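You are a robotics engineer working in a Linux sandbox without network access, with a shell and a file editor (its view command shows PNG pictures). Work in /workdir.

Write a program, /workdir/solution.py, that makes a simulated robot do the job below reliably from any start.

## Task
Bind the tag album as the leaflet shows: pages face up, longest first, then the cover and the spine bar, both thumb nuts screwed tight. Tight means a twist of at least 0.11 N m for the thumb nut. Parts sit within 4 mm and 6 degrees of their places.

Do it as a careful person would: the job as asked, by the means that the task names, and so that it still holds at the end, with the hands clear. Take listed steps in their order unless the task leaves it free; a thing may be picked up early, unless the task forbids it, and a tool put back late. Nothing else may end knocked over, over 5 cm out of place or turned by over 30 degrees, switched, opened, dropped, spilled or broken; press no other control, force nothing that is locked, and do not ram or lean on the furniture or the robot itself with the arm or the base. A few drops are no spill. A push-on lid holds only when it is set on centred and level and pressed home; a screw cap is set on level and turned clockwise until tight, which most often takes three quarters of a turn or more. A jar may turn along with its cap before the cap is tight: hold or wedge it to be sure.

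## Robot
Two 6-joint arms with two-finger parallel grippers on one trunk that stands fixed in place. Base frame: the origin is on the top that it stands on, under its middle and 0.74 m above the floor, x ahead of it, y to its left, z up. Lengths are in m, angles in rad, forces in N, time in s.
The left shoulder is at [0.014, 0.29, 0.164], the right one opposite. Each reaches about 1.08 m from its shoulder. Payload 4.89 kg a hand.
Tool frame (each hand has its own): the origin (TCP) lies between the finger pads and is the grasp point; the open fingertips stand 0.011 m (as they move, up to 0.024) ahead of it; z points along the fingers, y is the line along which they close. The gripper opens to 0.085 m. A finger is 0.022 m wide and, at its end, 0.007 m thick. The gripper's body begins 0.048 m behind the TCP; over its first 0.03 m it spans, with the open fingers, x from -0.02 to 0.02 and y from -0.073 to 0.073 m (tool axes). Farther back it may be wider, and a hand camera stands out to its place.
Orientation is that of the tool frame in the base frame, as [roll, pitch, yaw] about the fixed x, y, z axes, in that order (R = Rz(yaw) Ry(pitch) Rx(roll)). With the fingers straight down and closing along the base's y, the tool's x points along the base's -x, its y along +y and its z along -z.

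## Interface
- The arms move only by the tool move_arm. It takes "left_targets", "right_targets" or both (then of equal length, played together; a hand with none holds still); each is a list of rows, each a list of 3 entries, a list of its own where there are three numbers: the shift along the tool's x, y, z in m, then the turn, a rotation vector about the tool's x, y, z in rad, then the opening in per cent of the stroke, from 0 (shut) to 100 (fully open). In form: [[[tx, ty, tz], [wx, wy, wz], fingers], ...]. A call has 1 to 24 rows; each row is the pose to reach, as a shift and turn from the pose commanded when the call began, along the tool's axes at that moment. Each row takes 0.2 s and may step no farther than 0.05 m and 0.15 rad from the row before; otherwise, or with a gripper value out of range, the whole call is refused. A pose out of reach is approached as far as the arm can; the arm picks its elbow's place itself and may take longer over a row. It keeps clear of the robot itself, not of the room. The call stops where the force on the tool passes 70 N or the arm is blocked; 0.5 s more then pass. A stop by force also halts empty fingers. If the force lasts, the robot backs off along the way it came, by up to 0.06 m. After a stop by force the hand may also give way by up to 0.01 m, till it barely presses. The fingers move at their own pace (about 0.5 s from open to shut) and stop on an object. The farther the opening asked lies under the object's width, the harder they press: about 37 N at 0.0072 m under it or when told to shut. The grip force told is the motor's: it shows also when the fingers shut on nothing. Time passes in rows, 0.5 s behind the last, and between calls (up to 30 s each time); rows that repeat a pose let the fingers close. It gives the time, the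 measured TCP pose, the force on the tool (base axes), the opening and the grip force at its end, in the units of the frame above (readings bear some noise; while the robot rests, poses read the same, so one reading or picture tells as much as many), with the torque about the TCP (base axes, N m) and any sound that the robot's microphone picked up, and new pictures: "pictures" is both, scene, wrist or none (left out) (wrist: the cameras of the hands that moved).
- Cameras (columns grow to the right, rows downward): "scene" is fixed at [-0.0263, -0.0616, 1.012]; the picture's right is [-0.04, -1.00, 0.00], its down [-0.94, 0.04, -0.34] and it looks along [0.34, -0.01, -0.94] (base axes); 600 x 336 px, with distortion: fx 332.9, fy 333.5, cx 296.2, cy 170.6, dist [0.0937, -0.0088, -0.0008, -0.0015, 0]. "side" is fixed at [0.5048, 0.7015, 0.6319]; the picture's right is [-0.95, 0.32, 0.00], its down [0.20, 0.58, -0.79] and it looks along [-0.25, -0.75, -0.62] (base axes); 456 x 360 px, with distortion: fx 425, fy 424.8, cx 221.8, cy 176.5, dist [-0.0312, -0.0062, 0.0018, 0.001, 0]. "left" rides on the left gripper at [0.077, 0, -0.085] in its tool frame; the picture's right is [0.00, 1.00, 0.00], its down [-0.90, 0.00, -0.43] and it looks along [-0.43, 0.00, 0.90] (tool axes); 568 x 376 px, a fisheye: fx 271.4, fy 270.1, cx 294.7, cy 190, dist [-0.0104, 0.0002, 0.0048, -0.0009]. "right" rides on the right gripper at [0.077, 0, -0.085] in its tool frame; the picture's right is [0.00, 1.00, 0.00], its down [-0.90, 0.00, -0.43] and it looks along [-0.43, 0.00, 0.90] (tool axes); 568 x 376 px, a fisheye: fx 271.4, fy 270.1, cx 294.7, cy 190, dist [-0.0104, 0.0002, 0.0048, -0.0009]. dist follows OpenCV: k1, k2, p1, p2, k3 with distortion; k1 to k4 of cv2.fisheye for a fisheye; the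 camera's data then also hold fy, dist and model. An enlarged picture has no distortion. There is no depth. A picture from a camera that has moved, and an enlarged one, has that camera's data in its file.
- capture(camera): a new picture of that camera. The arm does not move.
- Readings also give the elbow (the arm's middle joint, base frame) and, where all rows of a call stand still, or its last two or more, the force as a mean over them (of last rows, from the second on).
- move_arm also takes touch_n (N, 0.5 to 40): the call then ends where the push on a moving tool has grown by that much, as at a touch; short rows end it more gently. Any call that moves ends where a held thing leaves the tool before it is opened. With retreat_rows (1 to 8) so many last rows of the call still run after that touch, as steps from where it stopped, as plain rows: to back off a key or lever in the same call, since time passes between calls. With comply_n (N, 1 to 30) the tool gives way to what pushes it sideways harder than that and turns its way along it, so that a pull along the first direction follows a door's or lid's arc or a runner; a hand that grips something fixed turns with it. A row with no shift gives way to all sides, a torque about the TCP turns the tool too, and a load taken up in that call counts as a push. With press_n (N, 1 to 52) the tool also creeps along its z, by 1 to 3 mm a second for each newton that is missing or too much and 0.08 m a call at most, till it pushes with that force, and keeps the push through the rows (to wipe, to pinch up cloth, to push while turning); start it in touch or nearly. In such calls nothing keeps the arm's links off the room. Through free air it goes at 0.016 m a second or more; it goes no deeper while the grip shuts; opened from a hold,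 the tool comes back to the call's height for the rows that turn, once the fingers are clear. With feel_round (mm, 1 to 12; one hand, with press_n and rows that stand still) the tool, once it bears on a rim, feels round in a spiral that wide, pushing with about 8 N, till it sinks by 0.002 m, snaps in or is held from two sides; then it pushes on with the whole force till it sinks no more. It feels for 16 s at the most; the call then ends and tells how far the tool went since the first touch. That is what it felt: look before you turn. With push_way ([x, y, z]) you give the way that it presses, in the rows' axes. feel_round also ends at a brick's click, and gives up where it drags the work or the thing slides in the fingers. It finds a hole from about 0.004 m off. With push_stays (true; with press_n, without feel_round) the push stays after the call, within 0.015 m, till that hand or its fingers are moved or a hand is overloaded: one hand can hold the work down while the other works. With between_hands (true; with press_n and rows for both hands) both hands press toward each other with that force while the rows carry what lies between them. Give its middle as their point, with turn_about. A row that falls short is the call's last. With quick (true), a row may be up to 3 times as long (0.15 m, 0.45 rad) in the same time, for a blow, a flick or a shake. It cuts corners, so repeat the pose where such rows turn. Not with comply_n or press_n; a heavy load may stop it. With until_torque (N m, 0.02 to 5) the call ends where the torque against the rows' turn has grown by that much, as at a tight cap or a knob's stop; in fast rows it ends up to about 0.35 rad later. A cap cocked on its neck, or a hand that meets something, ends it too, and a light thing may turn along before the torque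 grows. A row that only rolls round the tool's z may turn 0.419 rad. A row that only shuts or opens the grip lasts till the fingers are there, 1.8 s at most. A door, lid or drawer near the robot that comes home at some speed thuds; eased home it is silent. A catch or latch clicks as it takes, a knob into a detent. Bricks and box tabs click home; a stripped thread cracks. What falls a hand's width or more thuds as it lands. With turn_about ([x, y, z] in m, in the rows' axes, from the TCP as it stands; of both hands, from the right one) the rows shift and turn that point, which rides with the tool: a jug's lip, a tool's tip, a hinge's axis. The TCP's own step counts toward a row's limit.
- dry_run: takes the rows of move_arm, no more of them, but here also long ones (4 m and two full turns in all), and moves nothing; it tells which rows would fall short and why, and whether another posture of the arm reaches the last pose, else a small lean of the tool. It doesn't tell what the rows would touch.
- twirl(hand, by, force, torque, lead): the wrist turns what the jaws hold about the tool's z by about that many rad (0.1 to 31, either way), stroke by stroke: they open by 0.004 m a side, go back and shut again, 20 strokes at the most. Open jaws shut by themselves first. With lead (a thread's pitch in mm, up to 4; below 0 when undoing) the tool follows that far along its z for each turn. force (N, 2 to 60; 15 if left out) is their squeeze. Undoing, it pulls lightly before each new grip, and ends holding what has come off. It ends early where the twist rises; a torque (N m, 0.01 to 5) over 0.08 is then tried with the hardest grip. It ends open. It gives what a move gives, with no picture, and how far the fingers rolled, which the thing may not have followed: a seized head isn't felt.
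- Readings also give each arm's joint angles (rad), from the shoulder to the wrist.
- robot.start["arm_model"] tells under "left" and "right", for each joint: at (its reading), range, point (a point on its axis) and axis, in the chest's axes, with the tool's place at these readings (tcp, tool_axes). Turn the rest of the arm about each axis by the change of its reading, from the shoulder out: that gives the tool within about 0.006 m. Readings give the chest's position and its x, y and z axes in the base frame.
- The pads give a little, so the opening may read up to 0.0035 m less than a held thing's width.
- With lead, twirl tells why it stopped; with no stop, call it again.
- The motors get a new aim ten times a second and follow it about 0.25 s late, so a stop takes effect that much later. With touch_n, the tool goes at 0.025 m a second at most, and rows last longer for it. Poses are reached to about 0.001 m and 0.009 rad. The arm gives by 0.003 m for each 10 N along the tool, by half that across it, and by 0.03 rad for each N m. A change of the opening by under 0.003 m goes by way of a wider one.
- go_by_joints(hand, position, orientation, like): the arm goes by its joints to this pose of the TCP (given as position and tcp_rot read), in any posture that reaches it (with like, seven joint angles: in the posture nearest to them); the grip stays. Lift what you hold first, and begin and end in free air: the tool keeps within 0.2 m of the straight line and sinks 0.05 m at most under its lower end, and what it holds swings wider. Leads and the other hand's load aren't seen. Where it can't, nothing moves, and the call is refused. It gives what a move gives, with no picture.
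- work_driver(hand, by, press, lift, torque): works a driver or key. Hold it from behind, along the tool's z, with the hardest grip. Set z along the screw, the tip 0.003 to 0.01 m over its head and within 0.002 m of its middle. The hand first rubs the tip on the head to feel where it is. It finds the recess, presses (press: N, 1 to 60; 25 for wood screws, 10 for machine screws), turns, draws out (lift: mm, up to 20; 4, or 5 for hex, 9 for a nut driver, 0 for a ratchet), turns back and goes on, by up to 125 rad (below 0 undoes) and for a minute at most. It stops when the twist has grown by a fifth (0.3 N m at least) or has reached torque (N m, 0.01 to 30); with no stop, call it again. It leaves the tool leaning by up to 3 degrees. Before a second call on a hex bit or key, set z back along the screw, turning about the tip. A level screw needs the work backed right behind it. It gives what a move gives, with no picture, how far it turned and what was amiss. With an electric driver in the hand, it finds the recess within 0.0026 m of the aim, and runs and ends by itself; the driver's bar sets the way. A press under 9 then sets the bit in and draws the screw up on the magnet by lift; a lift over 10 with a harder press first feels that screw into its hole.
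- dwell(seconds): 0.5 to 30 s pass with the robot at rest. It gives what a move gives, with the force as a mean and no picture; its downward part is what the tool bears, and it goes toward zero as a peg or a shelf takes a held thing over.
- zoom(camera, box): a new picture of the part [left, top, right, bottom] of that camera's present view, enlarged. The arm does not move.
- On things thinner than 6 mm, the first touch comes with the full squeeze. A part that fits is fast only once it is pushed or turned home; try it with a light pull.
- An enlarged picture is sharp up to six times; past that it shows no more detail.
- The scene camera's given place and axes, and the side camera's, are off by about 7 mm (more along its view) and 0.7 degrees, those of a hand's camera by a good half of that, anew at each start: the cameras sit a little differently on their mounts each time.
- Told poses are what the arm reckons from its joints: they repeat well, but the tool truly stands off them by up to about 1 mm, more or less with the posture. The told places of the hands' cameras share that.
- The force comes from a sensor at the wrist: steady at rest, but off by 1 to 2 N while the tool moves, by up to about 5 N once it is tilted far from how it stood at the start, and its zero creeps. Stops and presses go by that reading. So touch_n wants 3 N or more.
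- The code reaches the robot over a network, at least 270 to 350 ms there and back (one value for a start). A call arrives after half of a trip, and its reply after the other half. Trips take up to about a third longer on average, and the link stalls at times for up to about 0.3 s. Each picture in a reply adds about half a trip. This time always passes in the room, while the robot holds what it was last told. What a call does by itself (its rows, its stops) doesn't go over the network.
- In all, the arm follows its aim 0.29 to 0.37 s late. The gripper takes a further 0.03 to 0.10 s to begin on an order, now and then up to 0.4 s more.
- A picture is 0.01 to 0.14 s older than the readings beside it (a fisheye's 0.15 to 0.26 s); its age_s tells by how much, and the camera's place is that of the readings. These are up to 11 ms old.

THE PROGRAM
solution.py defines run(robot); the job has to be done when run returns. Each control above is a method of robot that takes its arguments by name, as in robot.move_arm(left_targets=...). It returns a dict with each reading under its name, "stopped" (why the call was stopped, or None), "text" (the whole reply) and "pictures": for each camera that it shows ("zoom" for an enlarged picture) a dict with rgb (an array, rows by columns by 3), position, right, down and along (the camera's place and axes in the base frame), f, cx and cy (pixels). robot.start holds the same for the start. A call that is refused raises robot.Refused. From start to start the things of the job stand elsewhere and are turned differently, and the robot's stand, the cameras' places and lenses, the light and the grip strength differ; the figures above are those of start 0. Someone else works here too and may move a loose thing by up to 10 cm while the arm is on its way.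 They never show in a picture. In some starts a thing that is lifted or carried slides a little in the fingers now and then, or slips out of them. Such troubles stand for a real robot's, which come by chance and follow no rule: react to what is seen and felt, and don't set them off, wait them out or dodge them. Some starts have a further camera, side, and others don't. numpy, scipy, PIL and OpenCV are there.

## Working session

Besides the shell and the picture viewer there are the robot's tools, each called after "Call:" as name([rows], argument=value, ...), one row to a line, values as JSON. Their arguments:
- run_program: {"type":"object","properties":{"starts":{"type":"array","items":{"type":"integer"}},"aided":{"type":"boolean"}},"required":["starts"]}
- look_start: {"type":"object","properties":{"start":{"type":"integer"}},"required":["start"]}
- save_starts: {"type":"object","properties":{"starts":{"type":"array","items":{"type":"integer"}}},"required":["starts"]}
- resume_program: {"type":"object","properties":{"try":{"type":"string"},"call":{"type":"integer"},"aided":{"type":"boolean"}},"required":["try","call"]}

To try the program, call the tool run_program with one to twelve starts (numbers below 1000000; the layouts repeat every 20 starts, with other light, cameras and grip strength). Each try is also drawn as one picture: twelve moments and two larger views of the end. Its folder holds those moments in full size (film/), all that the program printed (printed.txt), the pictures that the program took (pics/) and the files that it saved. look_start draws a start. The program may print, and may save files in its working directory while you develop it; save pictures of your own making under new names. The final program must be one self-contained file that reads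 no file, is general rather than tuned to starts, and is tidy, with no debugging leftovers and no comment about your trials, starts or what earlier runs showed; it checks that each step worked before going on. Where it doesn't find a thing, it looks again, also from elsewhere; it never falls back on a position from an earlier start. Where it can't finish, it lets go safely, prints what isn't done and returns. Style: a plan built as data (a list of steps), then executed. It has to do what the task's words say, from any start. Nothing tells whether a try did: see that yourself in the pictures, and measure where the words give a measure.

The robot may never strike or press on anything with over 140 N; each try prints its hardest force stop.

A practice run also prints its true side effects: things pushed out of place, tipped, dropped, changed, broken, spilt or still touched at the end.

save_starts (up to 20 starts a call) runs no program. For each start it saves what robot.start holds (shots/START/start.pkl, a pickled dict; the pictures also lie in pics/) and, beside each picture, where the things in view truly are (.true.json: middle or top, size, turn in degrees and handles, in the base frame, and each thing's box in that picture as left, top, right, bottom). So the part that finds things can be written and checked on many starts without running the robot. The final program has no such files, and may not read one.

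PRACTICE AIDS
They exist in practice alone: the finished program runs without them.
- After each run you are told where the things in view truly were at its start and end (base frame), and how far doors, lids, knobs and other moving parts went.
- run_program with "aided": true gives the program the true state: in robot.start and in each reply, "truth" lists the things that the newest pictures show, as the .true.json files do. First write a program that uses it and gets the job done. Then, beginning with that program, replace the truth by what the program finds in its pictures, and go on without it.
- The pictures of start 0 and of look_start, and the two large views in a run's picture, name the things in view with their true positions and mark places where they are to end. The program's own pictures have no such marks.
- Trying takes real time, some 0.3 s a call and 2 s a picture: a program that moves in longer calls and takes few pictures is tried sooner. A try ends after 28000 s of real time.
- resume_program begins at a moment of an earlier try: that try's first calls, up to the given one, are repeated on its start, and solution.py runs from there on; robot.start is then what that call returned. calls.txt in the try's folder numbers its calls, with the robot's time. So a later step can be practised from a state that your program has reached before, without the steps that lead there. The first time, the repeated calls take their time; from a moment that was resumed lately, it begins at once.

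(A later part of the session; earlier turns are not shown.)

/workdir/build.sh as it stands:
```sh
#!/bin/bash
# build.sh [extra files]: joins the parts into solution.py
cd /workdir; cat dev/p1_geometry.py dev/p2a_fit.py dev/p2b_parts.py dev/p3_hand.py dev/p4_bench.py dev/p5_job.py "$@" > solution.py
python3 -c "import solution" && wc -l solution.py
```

```bash
cd /workdir && ./build.sh; grep -h "wrench" runs/027_start*/dbg.txt | cut -c1-260; echo; grep -H wrench runs/025_start*/dbg.txt | sed 's/runs.025_//; s/.dbg.txt//' | cut -c1-220
```

```text
1644 solution.py
[570s #283] wrench 0.133 readings [0.0, 0.0, 0.02, 0.06, 0.08, 0.08, 0.14, 0.12, 0.13, 0.17, 0.11, 0.09, 0.03, 0.06, 0.12, 0.0] F 21.8
[811s #347] wrench 0.157 readings [0.01, 0.0, 0.02, 0.13, 0.1, 0.09, 0.07, 0.04, 0.16, 0.17, 0.15, 0.1, 0.05, 0.05, 0.16, 0.0] F 21.7
[844s #372] wrench 0.147 readings [0.0, 0.01, 0.02, 0.14, 0.09, 0.11, 0.07, 0.05, 0.12, 0.17, 0.15, 0.12, 0.08, 0.04, 0.05, 0.0] F 22.0
[542s #282] wrench 0.027 readings [0.0, 0.0, 0.01, 0.0, 0.02, 0.02, 0.02, 0.03, 0.03, 0.01, 0.01, 0.02, 0.01, 0.01, 0.02, -0.01] F 41.0
[595s #293] wrench 0.177 readings [0.01, 0.01, 0.02, 0.01, 0.01, 0.02, -0.01, -0.01, 0.01, 0.0, 0.0, 0.01, 0.01, 0.2, 0.18, 0.0] F 40.4
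[783s #347] wrench 0.030 readings [0.0, 0.0, 0.0, 0.03, 0.04, 0.01, 0.03, 0.01, 0.01, 0.02, 0.03, 0.01, 0.02, 0.03, 0.02, 0.0] F 40.6
[836s #358] wrench 0.170 readings [0.02, 0.03, 0.01, 0.02, 0.03, 0.02, 0.0, -0.01, 0.0, 0.01, 0.0, -0.01, -0.02, 0.19, 0.17, 0.0] F 41.0
[857s #372] wrench 0.213 readings [-0.01, -0.02, 0.19, 0.17, 0.0, -0.01, 0.01, -0.03, 0.01, 0.01, 0.01, 0.03, 0.01, 0.01, 0.27, 0.01] F 40.7
[568s #285] wrench 0.180 readings [0.0, 0.0, -0.02, -0.01, 0.0, 0.0, 0.01, 0.0, 0.0, 0.0, 0.0, -0.01, 0.15, 0.18, 0.18, 0.0] F 23.4
[801s #339] wrench 0.180 readings [-0.02, -0.01, 0.0, 0.0, 0.0, 0.01, 0.0, 0.0, 0.01, 0.0, 0.0, 0.0, 0.0, 0.18, 0.19, 0.0] F 23.4
[832s #361] wrench 0.170 readings [0.01, 0.0, 0.01, 0.01, 0.01, 0.0, 0.05, 0.12, 0.19, 0.16, 0.16, 0.11, 0.04, 0.08, 0.18, 0.0] F 24.4

start34:[552s #283] wrench 0.007 readings [-0.01, 0.0, -0.01, -0.01, -0.02, -0.03, -0.03, 0.0, 0.0, -0.02, -0.01, -0.02, 0.0, 0.01, -0.02, -0.02] F 43.8
start34:[603s #293] wrench 0.197 readings [0.0, -0.02, -0.01, -0.02, 0.0, 0.01, -0.02, -0.02, -0.02, -0.04, -0.05, -0.04, -0.05, -0.04, 0.19, -0.03] F 43.9
start34:[817s #367] wrench 0.040 readings [-0.05, -0.04, -0.06, -0.01, -0.02, -0.03, -0.01, -0.01, -0.01, -0.01, -0.03, -0.02, 0.0, 0.0, -0.01, -0.03] F 44.2
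start34:[868s #377] wrench 0.183 readings [-0.01, -0.01, -0.03, -0.02, 0.0, 0.0, -0.01, -0.03, -0.03, -0.04, -0.05, -0.04, -0.04, -0.03, 0.18, -0.03] F 43.8
start34:[890s #391] wrench 0.183 readings [-0.04, -0.04, -0.03, 0.18, -0.03, -0.06, -0.02, -0.03, -0.02, -0.01, -0.01, -0.01, -0.02, -0.03, 0.21, -0.02] F 43.6
start42:[535s #277] wrench 0.033 readings [0.02, 0.01, 0.01, 0.03, 0.05, 0.04, 0.04, 0.07, 0.05, 0.05, 0.05, 0.04, 0.04, 0.0, 0.02, 0.01] F 31.3
start42:[588s #289] wrench 0.197 readings [0.05, 0.04, 0.04, 0.0, 0.02, 0.01, 0.03, 0.02, 0.02, 0.01, 0.01, -0.01, 0.17, 0.21, 0.24, 0.02] F 32.3
start42:[778s #343] wrench 0.043 readings [0.02, 0.01, 0.04, 0.04, 0.05, 0.06, 0.05, 0.06, 0.05, 0.05, 0.04, 0.07, 0.04, 0.05, 0.03, 0.03] F 31.8
start42:[831s #354] wrench 0.183 readings [0.05, 0.04, 0.07, 0.04, 0.05, 0.03, 0.03, 0.03, 0.02, 0.03, 0.03, 0.02, 0.04, 0.18, 0.25, 0.02] F 31.8
start42:[855s #370] wrench 0.180 readings [0.18, 0.25, 0.02, 0.01, 0.03, 0.04, 0.03, 0.04, 0.03, 0.03, 0.03, 0.03, 0.12, 0.15, 0.25, 0.01] F 31.7
start45:[599s #296] wrench 0.167 readings [-0.01, 0.0, 0.0, 0.01, 0.0, 0.0, 0.0, 0.14, 0.12, 0.12, 0.07, 0.03, 0.14, 0.19, 0.17, 0.01] F 27.9
start45:[835s #354] wrench 0.180 readings [-0.01, 0.02, 0.0, 0.0, 0.0, 0.0, 0.0, 0.0, -0.02, 0.2, 0.15, 0.09, 0.04, 0.09, 0.18, 0.01] F 28.1
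start45:[864s #374] wrench 0.180 readings [0.02, 0.01, 0.03, 0.01, 0.01, 0.01, 0.01, 0.01, 0.19, 0.16, 0.12, 0.1, 0.06, 0.05, 0.19, 0.02] F 28.5
start47:[562s #303] wrench 0.033 readings [-0.02, -0.02, -0.04, 0.01, 0.0, 0.0, 0.0, 0.01, 0.01, 0.01, 0.0, 0.01, 0.0, 0.01, 0.01, -0.02] F 31.7
start47:[618s #317] wrench 0.173 readings [0.0, 0.01, 0.01, -0.02, 0.0, -0.01, -0.01, -0.01, -0.02, 0.01, 0.16, 0.09, 0.02, 0.07, 0.18, -0.01] F 31.8
start47:[832s #381] wrench 0.037 readings [-0.01, -0.01, 0.0, 0.02, 0.03, 0.01, 0.02, 0.02, 0.03, 0.03, 0.01, 0.01, 0.03, 0.01, 0.03, 0.0] F 31.5
start47:[886s #393] wrench 0.187 readings [0.01, 0.01, 0.03, 0.01, 0.03, 0.0, 0.0, 0.01, 0.0, 0.0, 0.01, 0.01, 0.05, 0.15, 0.23, 0.02] F 32.2
start47:[907s #407] wrench 0.203 readings [0.01, 0.05, 0.15, 0.23, 0.02, 0.0, 0.0, 0.0, 0.0, 0.01, 0.0, 0.0, -0.01, 0.01, 0.24, 0.01] F 32.1
start49:[614s #302] wrench 0.020 readings [-0.01, -0.01, -0.01, -0.01, -0.01, -0.04, 0.0, 0.04, 0.01, 0.01, -0.02, 0.0, -0.01, 0.0, 0.0, -0.03] F 32.8
start49:[652s #312] wrench 0.217 readings [0.01, 0.01, -0.02, 0.0, -0.01, 0.0, 0.0, -0.03, -0.05, -0.02, -0.03, -0.02, -0.03, -0.08, 0.23, -0.05] F 32.6
start49:[900s #390] wrench 0.013 readings [-0.01, -0.02, -0.03, -0.01, -0.02, 0.0, -0.02, -0.02, -0.01, -0.02, 0.0, -0.02, -0.02, -0.01, -0.02, -0.04] F 32.9
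start49:[941s #400] wrench 0.207 readings [-0.01, -0.02, 0.0, -0.02, -0.02, -0.01, -0.02, -0.04, -0.04, -0.04, -0.04, -0.05, -0.05, -0.02, 0.2, -0.03] F 33.0
start49:[964s #414] wrench 0.183 readings [-0.05, -0.05, -0.02, 0.2, -0.03, -0.08, -0.03, -0.05, -0.02, -0.01, -0.02, -0.02, -0.03, -0.06, 0.2, -0.05] F 32.6
start52:[553s #283] wrench 0.180 readings [0.01, -0.01, 0.01, 0.01, 0.02, 0.01, 0.01, 0.01, 0.03, 0.06, 0.11, 0.12, 0.15, 0.19, 0.23, 0.01] F 33.7
start52:[759s #334] wrench 0.183 readings [0.0, 0.0, 0.02, 0.02, -0.01, 0.02, 0.01, 0.01, 0.01, 0.0, -0.01, 0.08, 0.12, 0.19, 0.23, 0.0] F 33.7
start52:[783s #350] wrench 0.170 readings [0.19, 0.23, 0.0, 0.0, 0.02, 0.02, 0.03, 0.01, 0.02, 0.02, 0.02, -0.01, 0.09, 0.12, 0.23, 0.01] F 34.0
start55:[858s #461] wrench 0.020 readings [0.01, 0.01, 0.01, 0.03, 0.03, 0.03, 0.02, 0.04, 0.03, 0.02, 0.03, 0.03, 0.03, 0.03, 0.03, 0.01] F 43.6
start55:[901s #473] wrench 0.250 readings [0.03, 0.03, 0.03, 0.03, 0.03, 0.01, 0.02, 0.01, 0.02, 0.01, 0.0, 0.01, 0.17, 0.12, 0.3, 0.0] F 43.8
start55:[1115s #527] wrench 0.183 readings [0.0, 0.01, 0.01, 0.02, 0.01, 0.01, 0.03, 0.02, 0.02, 0.01, 0.03, 0.11, 0.13, 0.2, 0.22, 0.03] F 44.2
start55:[1142s #544] wrench 0.280 readings [0.22, 0.03, 0.02, 0.02, 0.01, 0.02, 0.01, 0.01, 0.01, 0.01, 0.01, 0.13, 0.12, 0.2, 0.33, 0.01] F 43.6
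start56:[750s #402] wrench 0.033 readings [-0.01, 0.0, -0.01, 0.0, 0.02, 0.0, 0.03, 0.04, 0.01, 0.03, 0.0, 0.03, 0.0, 0.02, 0.02, 0.0] F 32.8
start56:[803s #414] wrench 0.163 readings [0.0, 0.03, 0.0, 0.02, 0.02, 0.0, 0.01, -0.02, -0.03, -0.03, -0.01, -0.04, 0.1, 0.09, 0.18, 0.0] F 32.3
start56:[994s #468] wrench 0.020 readings [-0.01, -0.01, -0.02, -0.01, 0.01, 0.0, 0.01, 0.0, -0.01, 0.0, 0.01, 0.0, 0.01, 0.03, 0.01, -0.01] F 32.7
start56:[1048s #481] wrench 0.193 readings [0.0, 0.01, 0.03, 0.01, -0.01, -0.02, 0.0, -0.02, -0.01, -0.01, 0.0, 0.12, 0.06, 0.13, 0.22, -0.01] F 32.7
start56:[1074s #499] wrench 0.177 readings [-0.01, -0.02, 0.0, 0.0, 0.01, 0.01, 0.0, 0.01, 0.0, 0.01, 0.07, 0.05, 0.12, 0.18, 0.21, -0.01] F 32.6
start57:[603s #305] wrench 0.040 readings [0.01, 0.0, 0.03, 0.01, 0.03, 0.05, 0.03, 0.05, 0.01, 0.03, 0.01, 0.04, 0.04, 0.02, 0.03, 0.01] F 23.7
start57:[653s #326] wrench 0.157 readings [0.03, 0.03, 0.02, 0.07, 0.16, 0.19, 0.15, 0.09, 0.02, 0.07, 0.19, 0.16, 0.15, 0.13, 0.09, -0.01] F 23.6
start57:[940s #410] wrench 0.167 readings [0.01, 0.0, 0.0, 0.03, 0.05, 0.05, 0.15, 0.14, 0.17, 0.13, 0.12, 0.09, 0.06, 0.1, 0.18, 0.02] F 23.9
start57:[975s #435] wrench 0.153 readings [0.01, 0.02, 0.07, 0.16, 0.19, 0.15, 0.09, 0.03, 0.05, 0.17, 0.15, 0.13, 0.11, 0.07, 0.05, 0.02] F 24.4
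start60:[610s #303] wrench 0.030 readings [0.01, 0.01, 0.0, 0.02, 0.02, 0.04, 0.01, 0.03, 0.02, 0.01, 0.04, 0.01, 0.02, 0.03, 0.02, 0.01] F 39.9
start60:[673s #314] wrench 0.200 readings [0.01, 0.04, 0.01, 0.02, 0.03, 0.02, 0.01, -0.01, 0.01, 0.0, -0.01, -0.01, -0.01, -0.03, 0.23, 0.0] F 40.0
start60:[917s #397] wrench 0.037 readings [0.0, -0.01, -0.01, 0.03, 0.02, -0.02, 0.02, 0.03, 0.01, 0.02, 0.02, 0.03, 0.03, 0.01, 0.03, 0.01] F 39.5
start60:[973s #410] wrench 0.223 readings [0.03, 0.03, 0.01, 0.03, 0.01, -0.01, -0.02, -0.02, -0.01, -0.01, -0.05, 0.12, 0.07, 0.16, 0.25, -0.02] F 39.5
start60:[996s #425] wrench 0.167 readings [0.07, 0.16, 0.25, -0.02, -0.03, -0.02, -0.02, 0.0, -0.01, 0.01, 0.0, 0.0, -0.01, 0.16, 0.21, 0.01] F 40.0
start63:[552s #295] wrench 0.027 readings [-0.01, -0.02, -0.04, 0.0, 0.0, 0.0, 0.01, 0.01, 0.01, 0.0, 0.0, 0.0, 0.01, 0.01, 0.01, -0.02] F 35.1
start63:[594s #307] wrench 0.220 readings [0.0, 0.0, 0.01, 0.01, 0.01, -0.02, -0.02, -0.02, -0.03, -0.03, -0.03, -0.03, 0.05, 0.15, 0.23, -0.03] F 35.8
start63:[776s #360] wrench 0.030 readings [-0.02, -0.02, -0.02, 0.01, -0.01, 0.01, -0.02, -0.02, -0.05, -0.01, 0.0, -0.01, 0.0, 0.0, -0.02, -0.03] F 35.7
start63:[825s #370] wrench 0.187 readings [-0.05, -0.01, 0.0, -0.01, 0.0, 0.0, -0.02, -0.03, -0.03, -0.03, -0.03, -0.04, -0.04, -0.05, 0.19, -0.01] F 36.0
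start63:[849s #386] wrench 0.203 readings [-0.05, 0.19, -0.01, -0.03, -0.02, -0.02, -0.02, -0.01, -0.01, -0.02, -0.01, -0.02, 0.03, 0.14, 0.23, -0.02] F 35.4
start66:[583s #280] wrench 0.167 readings [-0.01, 0.01, 0.02, -0.01, 0.03, 0.0, -0.02, 0.01, 0.01, 0.0, 0.0, -0.04, 0.02, 0.18, 0.17, 0.0] F 38.7
start66:[780s #334] wrench 0.043 readings [-0.01, 0.0, -0.01, 0.01, 0.04, 0.05, 0.04, 0.0, 0.0, 0.0, 0.03, 0.03, 0.01, 0.02, 0.01, 0.0] F 38.5
start66:[820s #346] wrench 0.230 readings [0.03, 0.03, 0.01, 0.02, 0.01, 0.0, -0.01, -0.01, 0.0, 0.0, 0.0, -0.03, 0.12, 0.19, 0.27, 0.0] F 38.6
start66:[846s #363] wrench 0.193 readings [0.27, 0.0, -0.03, 0.01, 0.0, 0.01, -0.01, -0.01, -0.01, -0.02, -0.03, 0.09, 0.03, 0.18, 0.18, -0.01] F 38.2
```

```bash
cd /workdir && sed -n '290,330p' runs/026_start101/calls.txt | tr '\n' ';'; ls runs/026_start101/pics | tail -60 | grep png | tr '\n' ' '; cat dev/mont.py
```

```text
290 589.1 s zoom;291 592.9 s move_arm;292 595.4 s move_arm;293 598.0 s move_arm;294 601.5 s move_arm;295 601.9 s zoom;296 602.6 s dry_run;297 605.3 s move_arm;298 605.7 s zoom;299 606.2 s zoom;300 607.2 s dry_run;301 609.1 s move_arm;302 610.5 s move_arm;303 610.9 s zoom;304 612.9 s move_arm;305 614.2 s move_arm;306 616.2 s move_arm;307 617.9 s move_arm;308 618.3 s dry_run;309 619.9 s move_arm;310 622.8 s move_arm;311 624.5 s move_arm;312 625.7 s move_arm;313 627.5 s move_arm;314 627.9 s zoom;315 629.5 s move_arm;316 629.8 s zoom;317 630.4 s zoom;318 631.0 s dry_run;319 632.8 s move_arm;320 633.1 s zoom;321 633.7 s zoom;322 634.5 s dry_run;323 636.3 s move_arm;324 637.6 s move_arm;325 638.0 s zoom;326 640.0 s move_arm;327 641.4 s move_arm;328 643.3 s move_arm;329 645.7 s move_arm;330 646.1 s dry_run;277_zoom.png 282_zoom.png 292_zoom.png 298_zoom.png 299_zoom.png 300_zoom.png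 306_zoom.png 310_zoom.png 333_zoom.png 334_zoom.png 339_zoom.png 342_zoom.png 343_zoom.png 347_zoom.png 359_zoom.png 361_zoom.png 362_zoom.png 365_zoom.png 366_zoom.png 370_zoom.png 378_zoom.png 385_zoom.png 386_zoom.png 391_zoom.png 392_zoom.png 397_zoom.png 401_zoom.png 423_zoom.png 424_zoom.png 425_zoom.png import sys,cv2,numpy as np,os
def mont(files,out,cols=3,w=600):
    ims=[]
    for f in files:
        im=cv2.imread(f) if isinstance(f,str) else f
        h=int(im.shape[0]*w/im.shape[1]); im=cv2.resize(im,(w,h),interpolation=cv2.INTER_CUBIC if w>im.shape[1] else cv2.INTER_AREA)
        if isinstance(f,str): cv2.putText(im,os.path.basename(f)[:-4],(4,16),0,0.55,(0,0,255),2)
        ims.append(im)
    rows=[]
    for i in range(0,len(ims),cols):
        r=ims[i:i+cols]; H=max(x.shape[0] for x in r)
        r=[np.pad(x,((0,H-x.shape[0]),(0,0),(0,0))) for x in r]+[np.zeros((H,w,3),np.uint8)]*(cols-len(r))
        rows.append(np.hstack(r))
    cv2.imwrite(out,np.vstack(rows))
if __name__=='__main__':
    mont(sys.argv[4:],sys.argv[1],int(sys.argv[2]),int(sys.argv[3]))
```

```bash
cd /workdir/runs/026_start101/pics && python3 /workdir/dev/mont.py /tmp/m.png 4 380 334_zoom.png 339_zoom.png 342_zoom.png 343_zoom.png 347_zoom.png 359_zoom.png 361_zoom.png 362_zoom.png 365_zoom.png 366_zoom.png 370_zoom.png 378_zoom.png; cd ../../; for s in 104 105; do echo $s; awk '{printf "%s:%s ", $1, substr($4,1,1)}' 026_start$s/calls.txt | cut -c1300-2300; ls 026_start$s/pics | grep png | tail -48 | tr '\n' ' '; done
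```

```text
104
:z 236:d 237:m 238:z 239:z 240:d 241:m 242:z 243:m 244:m 245:m 246:z 247:m 248:z 249:z 250:d 251:m 252:z 253:z 254:d 255:m 256:m 257:z 258:m 259:m 260:m 261:m 262:d 263:m 264:m 265:z 266:m 267:m 268:m 269:m 270:m 271:z 272:z 273:z 274:m 275:m 276:t 277:z 278:m 279:t 280:z 281:m 282:m 283:d 284:d 285:d 286:m 287:m 288:m 289:m 290:m 291:m 292:m 293:m 294:m 295:m 296:m 297:m 298:m 299:m 300:t 301:z 302:m 303:m 304:d 305:d 306:d 307:m 308:m 309:m 310:m 311:m 312:z 313:z 314:d 315:m 316:z 317:d 318:m 319:z 320:d 321:m 322:z 323:d 324:m 325:z 326:d 327:m 328:z 329:d 330:m 331:z 332:d 333:m 334:z 335:z 336:d 337:m 338:m 339:m 340:z 341:m 342:m 343:m 344:m 345:d 346:m 347:m 348:m 349:m 350:m 351:m 352:m 353:m 354:z 355:z 356:d 357:m 358:z 359:z 360:d 361:m 362:m 363:z 364:m 365:m 366:m 367:m 368:d 369:m 370:m 371:z 372:m 373:m 374:m 375:m 376:m 377:z 378:z 379:z 380:m 381:m 382:t 383:z 384:m 385:t 386:z 387:m 388:m 389:d 390:d 391:d 392:m 393:m 394:m 395:m 396:m 397:m 398:m 399:m 400:m 401:m 40
246_zoom.png 249_zoom.png 258_zoom.png 264_zoom.png 273_zoom.png 274_zoom.png 277_zoom.png 278_zoom.png 281_zoom.png 285_zoom.png 287_zoom.png 288_zoom.png 292_zoom.png 293_zoom.png 297_zoom.png 305_zoom.png 312_zoom.png 313_zoom.png 314_zoom.png 319_zoom.png 323_zoom.png 345_zoom.png 356_zoom.png 357_zoom.png 360_zoom.png 363_zoom.png 366_zoom.png 370_zoom.png 373_zoom.png 376_zoom.png 379_zoom.png 380_zoom.png 385_zoom.png 400_zoom.png 401_zoom.png 404_zoom.png 405_zoom.png 409_zoom.png 417_zoom.png 424_zoom.png 425_zoom.png 426_zoom.png 431_zoom.png 435_zoom.png 457_zoom.png 468_zoom.png 469_zoom.png 470_zoom.png 105
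:m 236:m 237:m 238:m 239:m 240:m 241:z 242:z 243:d 244:m 245:z 246:z 247:d 248:m 249:m 250:z 251:m 252:m 253:m 254:m 255:d 256:m 257:m 258:z 259:m 260:m 261:m 262:m 263:m 264:z 265:z 266:z 267:m 268:m 269:t 270:z 271:m 272:t 273:z 274:m 275:m 276:d 277:d 278:d 279:m 280:m 281:m 282:m 283:m 284:m 285:z 286:z 287:m 288:m 289:m 290:m 291:z 292:d 293:m 294:z 295:z 296:d 297:m 298:m 299:z 300:m 301:m 302:m 303:m 304:m 305:m 306:m 307:m 308:m 309:z 310:m 311:z 312:z 313:d 314:m 315:z 316:d 317:m 318:z 319:d 320:m 321:z 322:z 323:d 324:m 325:m 326:z 327:m 328:m 329:m 330:m 331:d 332:m 333:m 334:m 335:m 336:m 337:m 338:m 339:z 340:z 341:d 342:m 343:z 344:z 345:d 346:m 347:m 348:z 349:m 350:m 351:m 352:m 353:d 354:m 355:m 356:z 357:m 358:m 359:m 360:m 361:m 362:z 363:z 364:m 365:m 366:m 367:m 368:z 369:z 370:m 371:m 372:t 373:z 374:m 375:t 376:z 377:m 378:m 379:d 380:d 381:d 382:m 383:m 384:m 385:m 386:m 387:m 388:m 389:m 390:m 391:m 392:m 393:m 394:m 395:m 396:m 397:z 398:z 399:z 400:m 401:m 40
229_zoom.png 233_zoom.png 241_zoom.png 246_zoom.png 252_zoom.png 256_zoom.png 264_zoom.png 271_zoom.png 279_zoom.png 280_zoom.png 284_zoom.png 285_zoom.png 289_zoom.png 297_zoom.png 304_zoom.png 305_zoom.png 306_zoom.png 311_zoom.png 315_zoom.png 327_zoom.png 328_zoom.png 334_zoom.png 337_zoom.png 338_zoom.png 342_zoom.png 352_zoom.png 354_zoom.png 355_zoom.png 359_zoom.png 362_zoom.png 365_zoom.png 366_zoom.png 370_zoom.png 384_zoom.png 385_zoom.png 388_zoom.png 389_zoom.png 393_zoom.png 401_zoom.png 408_zoom.png 409_zoom.png 414_zoom.png 415_zoom.png 420_zoom.png 424_zoom.png 445_zoom.png 446_zoom.png 447_zoom.png 
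```

View /tmp/m.png

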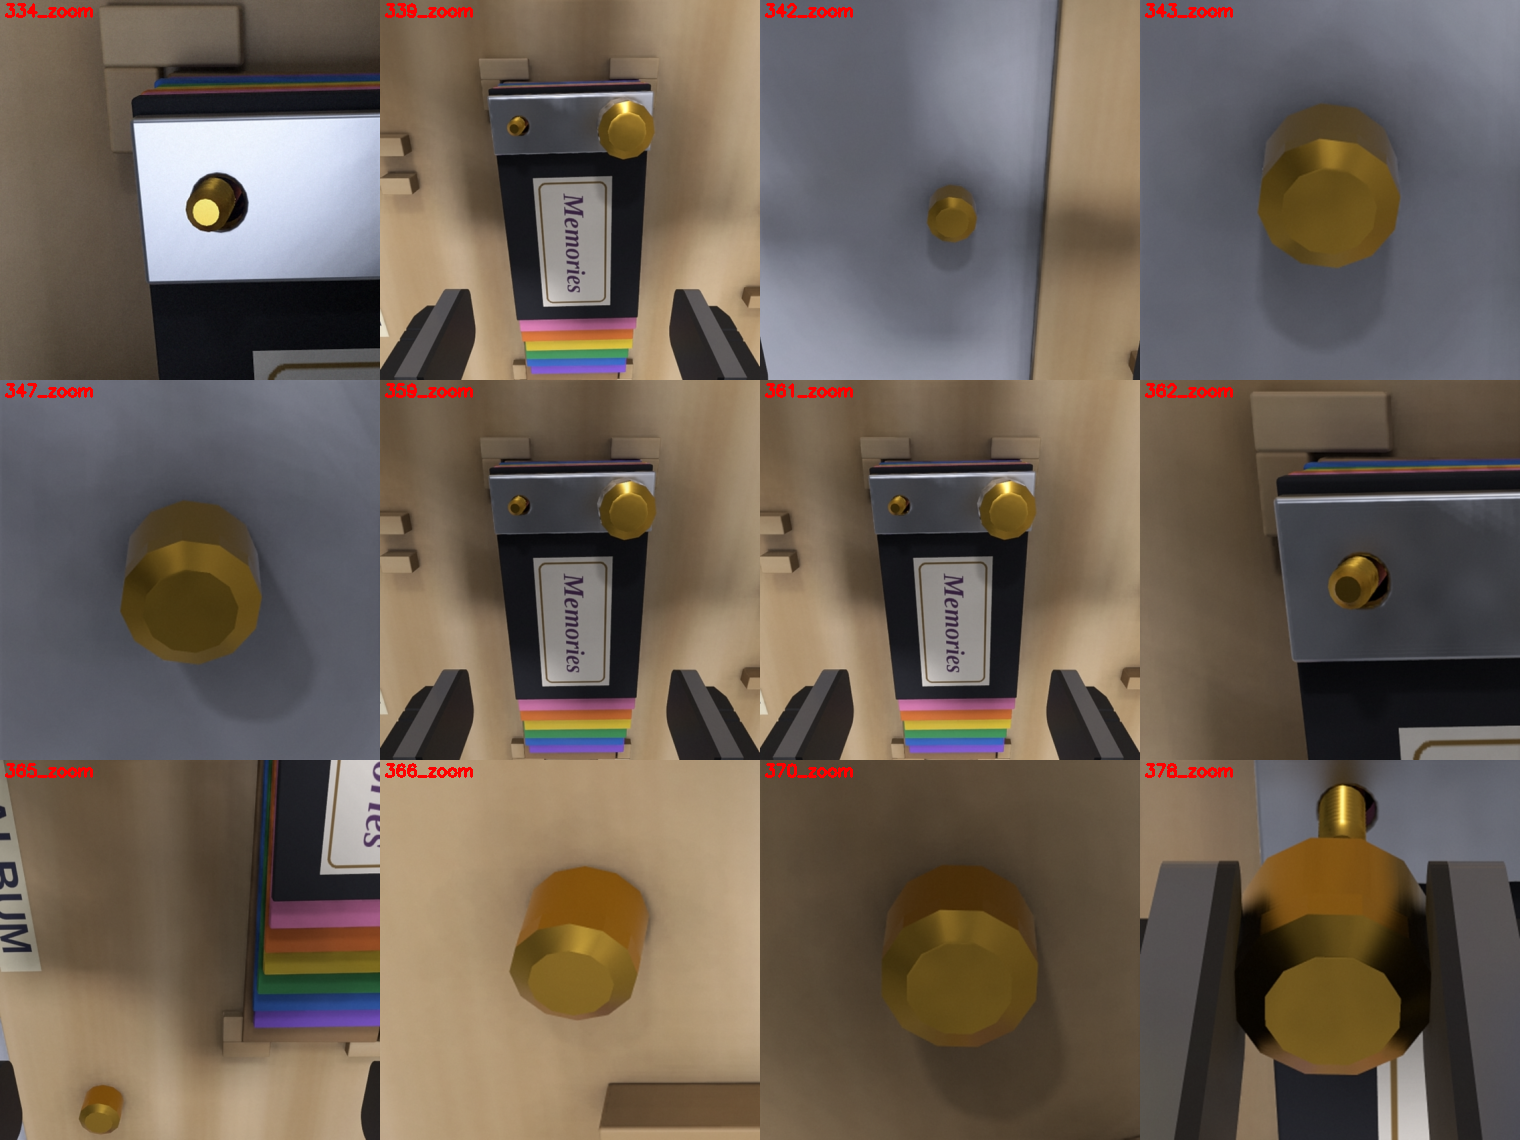

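```bash
cd /workdir/runs/026_start104/pics && python3 /workdir/dev/mont.py /tmp/m1.png 6 260 273_zoom.png 274_zoom.png 277_zoom.png 278_zoom.png 281_zoom.png 285_zoom.png 287_zoom.png 288_zoom.png 292_zoom.png 293_zoom.png 297_zoom.png 305_zoom.png 360_zoom.png 363_zoom.png 366_zoom.png 370_zoom.png 373_zoom.png 376_zoom.png 379_zoom.png 380_zoom.png 385_zoom.png 404_zoom.png 405_zoom.png 417_zoom.png; cd ../../026_start105/pics;  python3 /workdir/dev/mont.py /tmp/m2.png 6 260 334_zoom.png 337_zoom.png 338_zoom.png 342_zoom.png 352_zoom.png 354_zoom.png 355_zoom.png 359_zoom.png 362_zoom.png 365_zoom.png 366_zoom.png 370_zoom.png 384_zoom.png 385_zoom.png 388_zoom.png 389_zoom.png 393_zoom.png 401_zoom.png
```

```text
(no output)
```

View /tmp/m1.png

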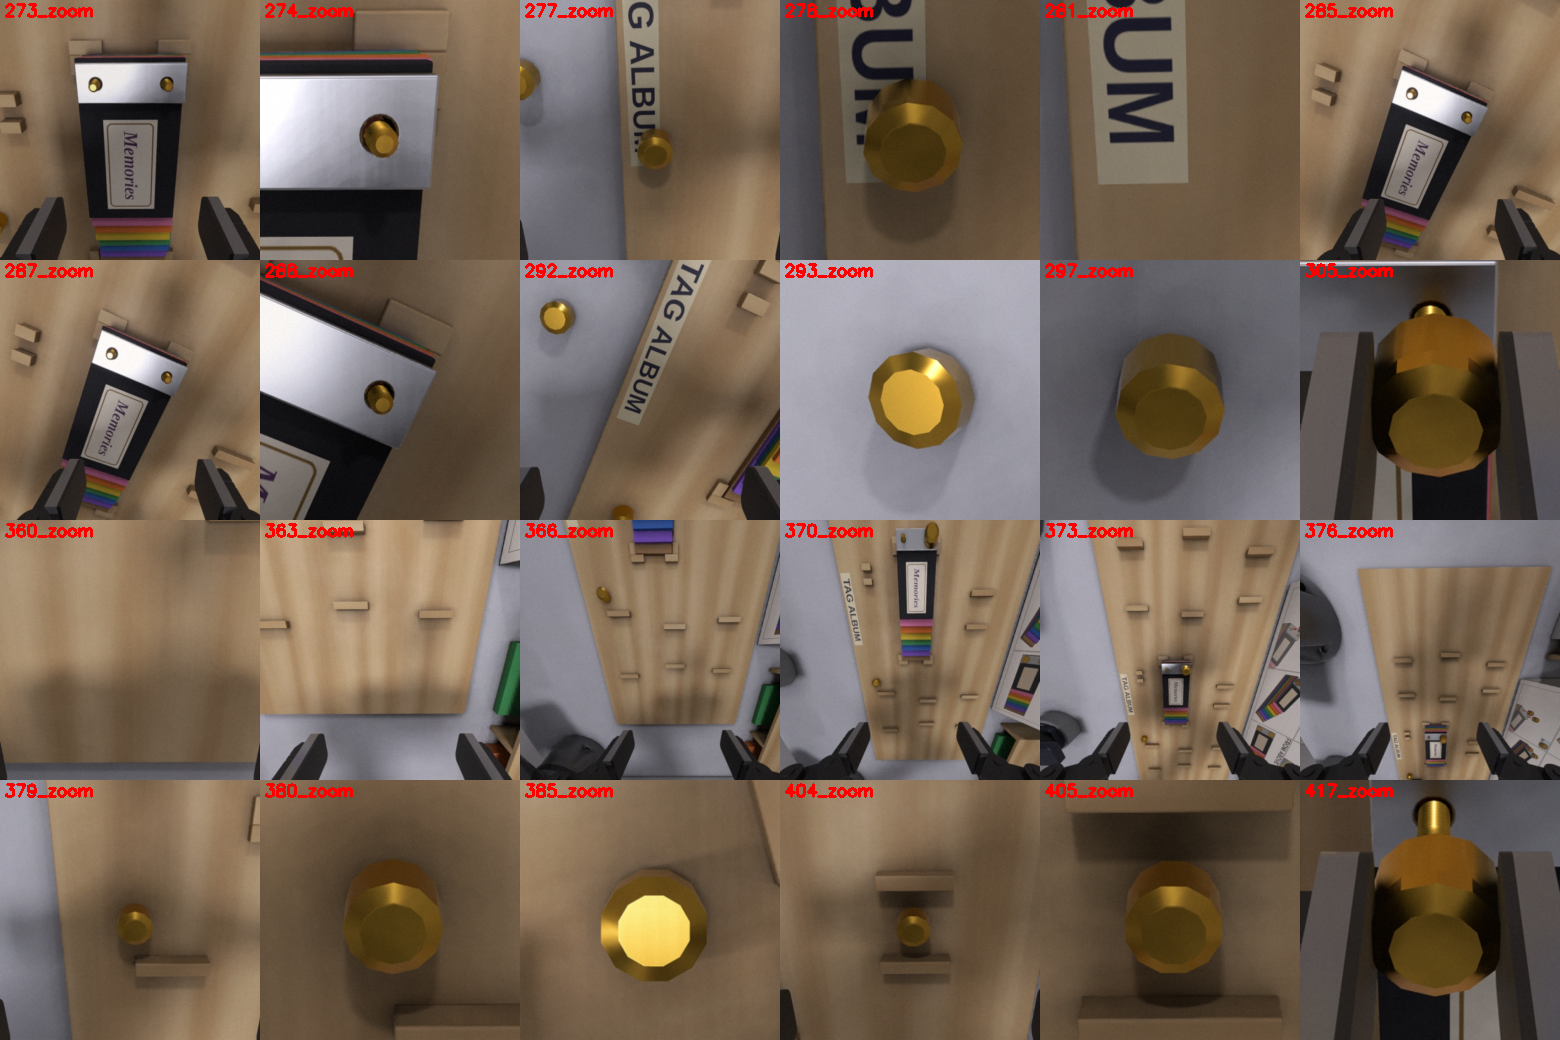

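View /tmp/m2.png

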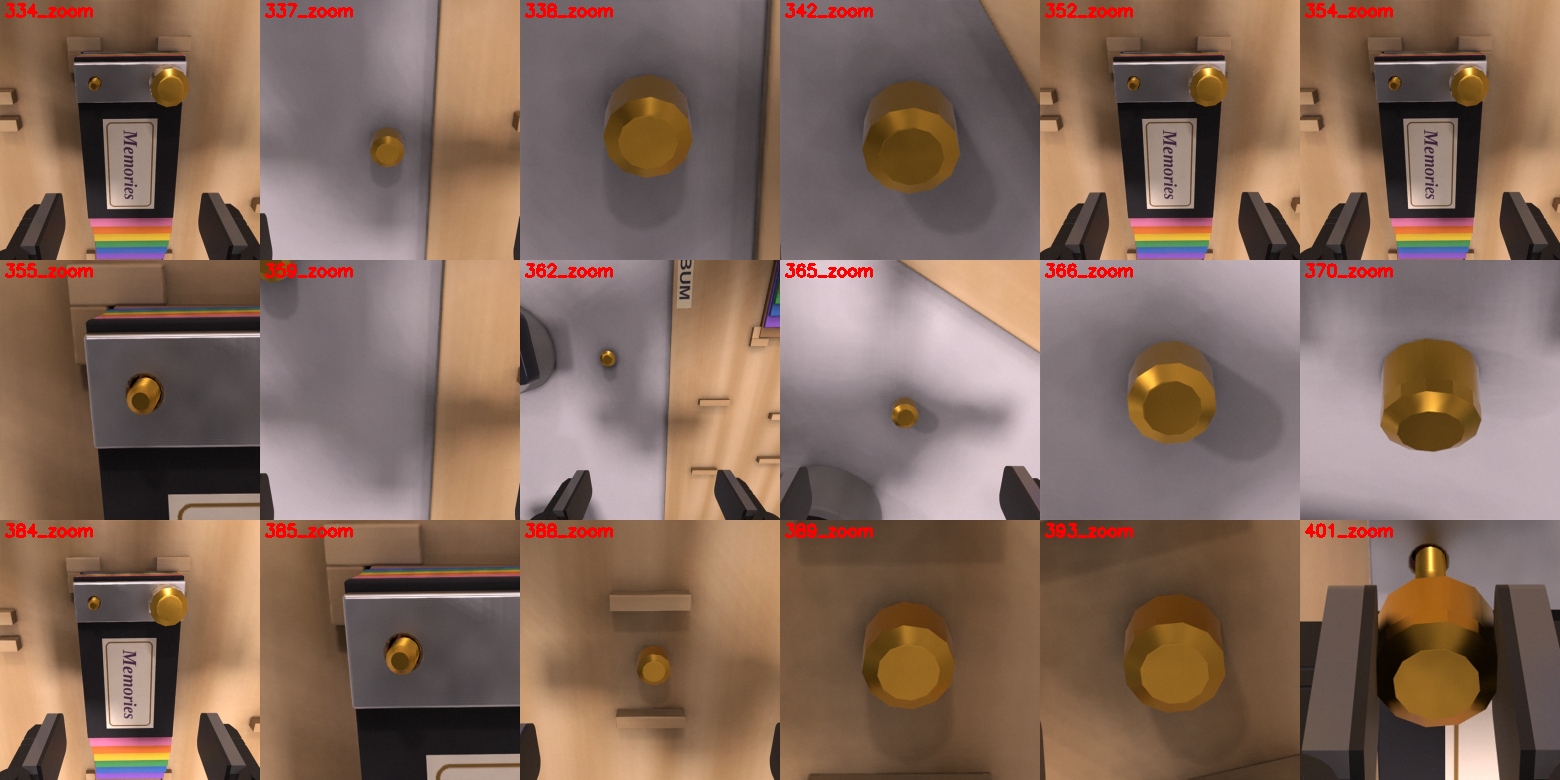

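```bash
cd /workdir && cmp solution.py keep/solution_026.py && echo same
```

```text
same
```

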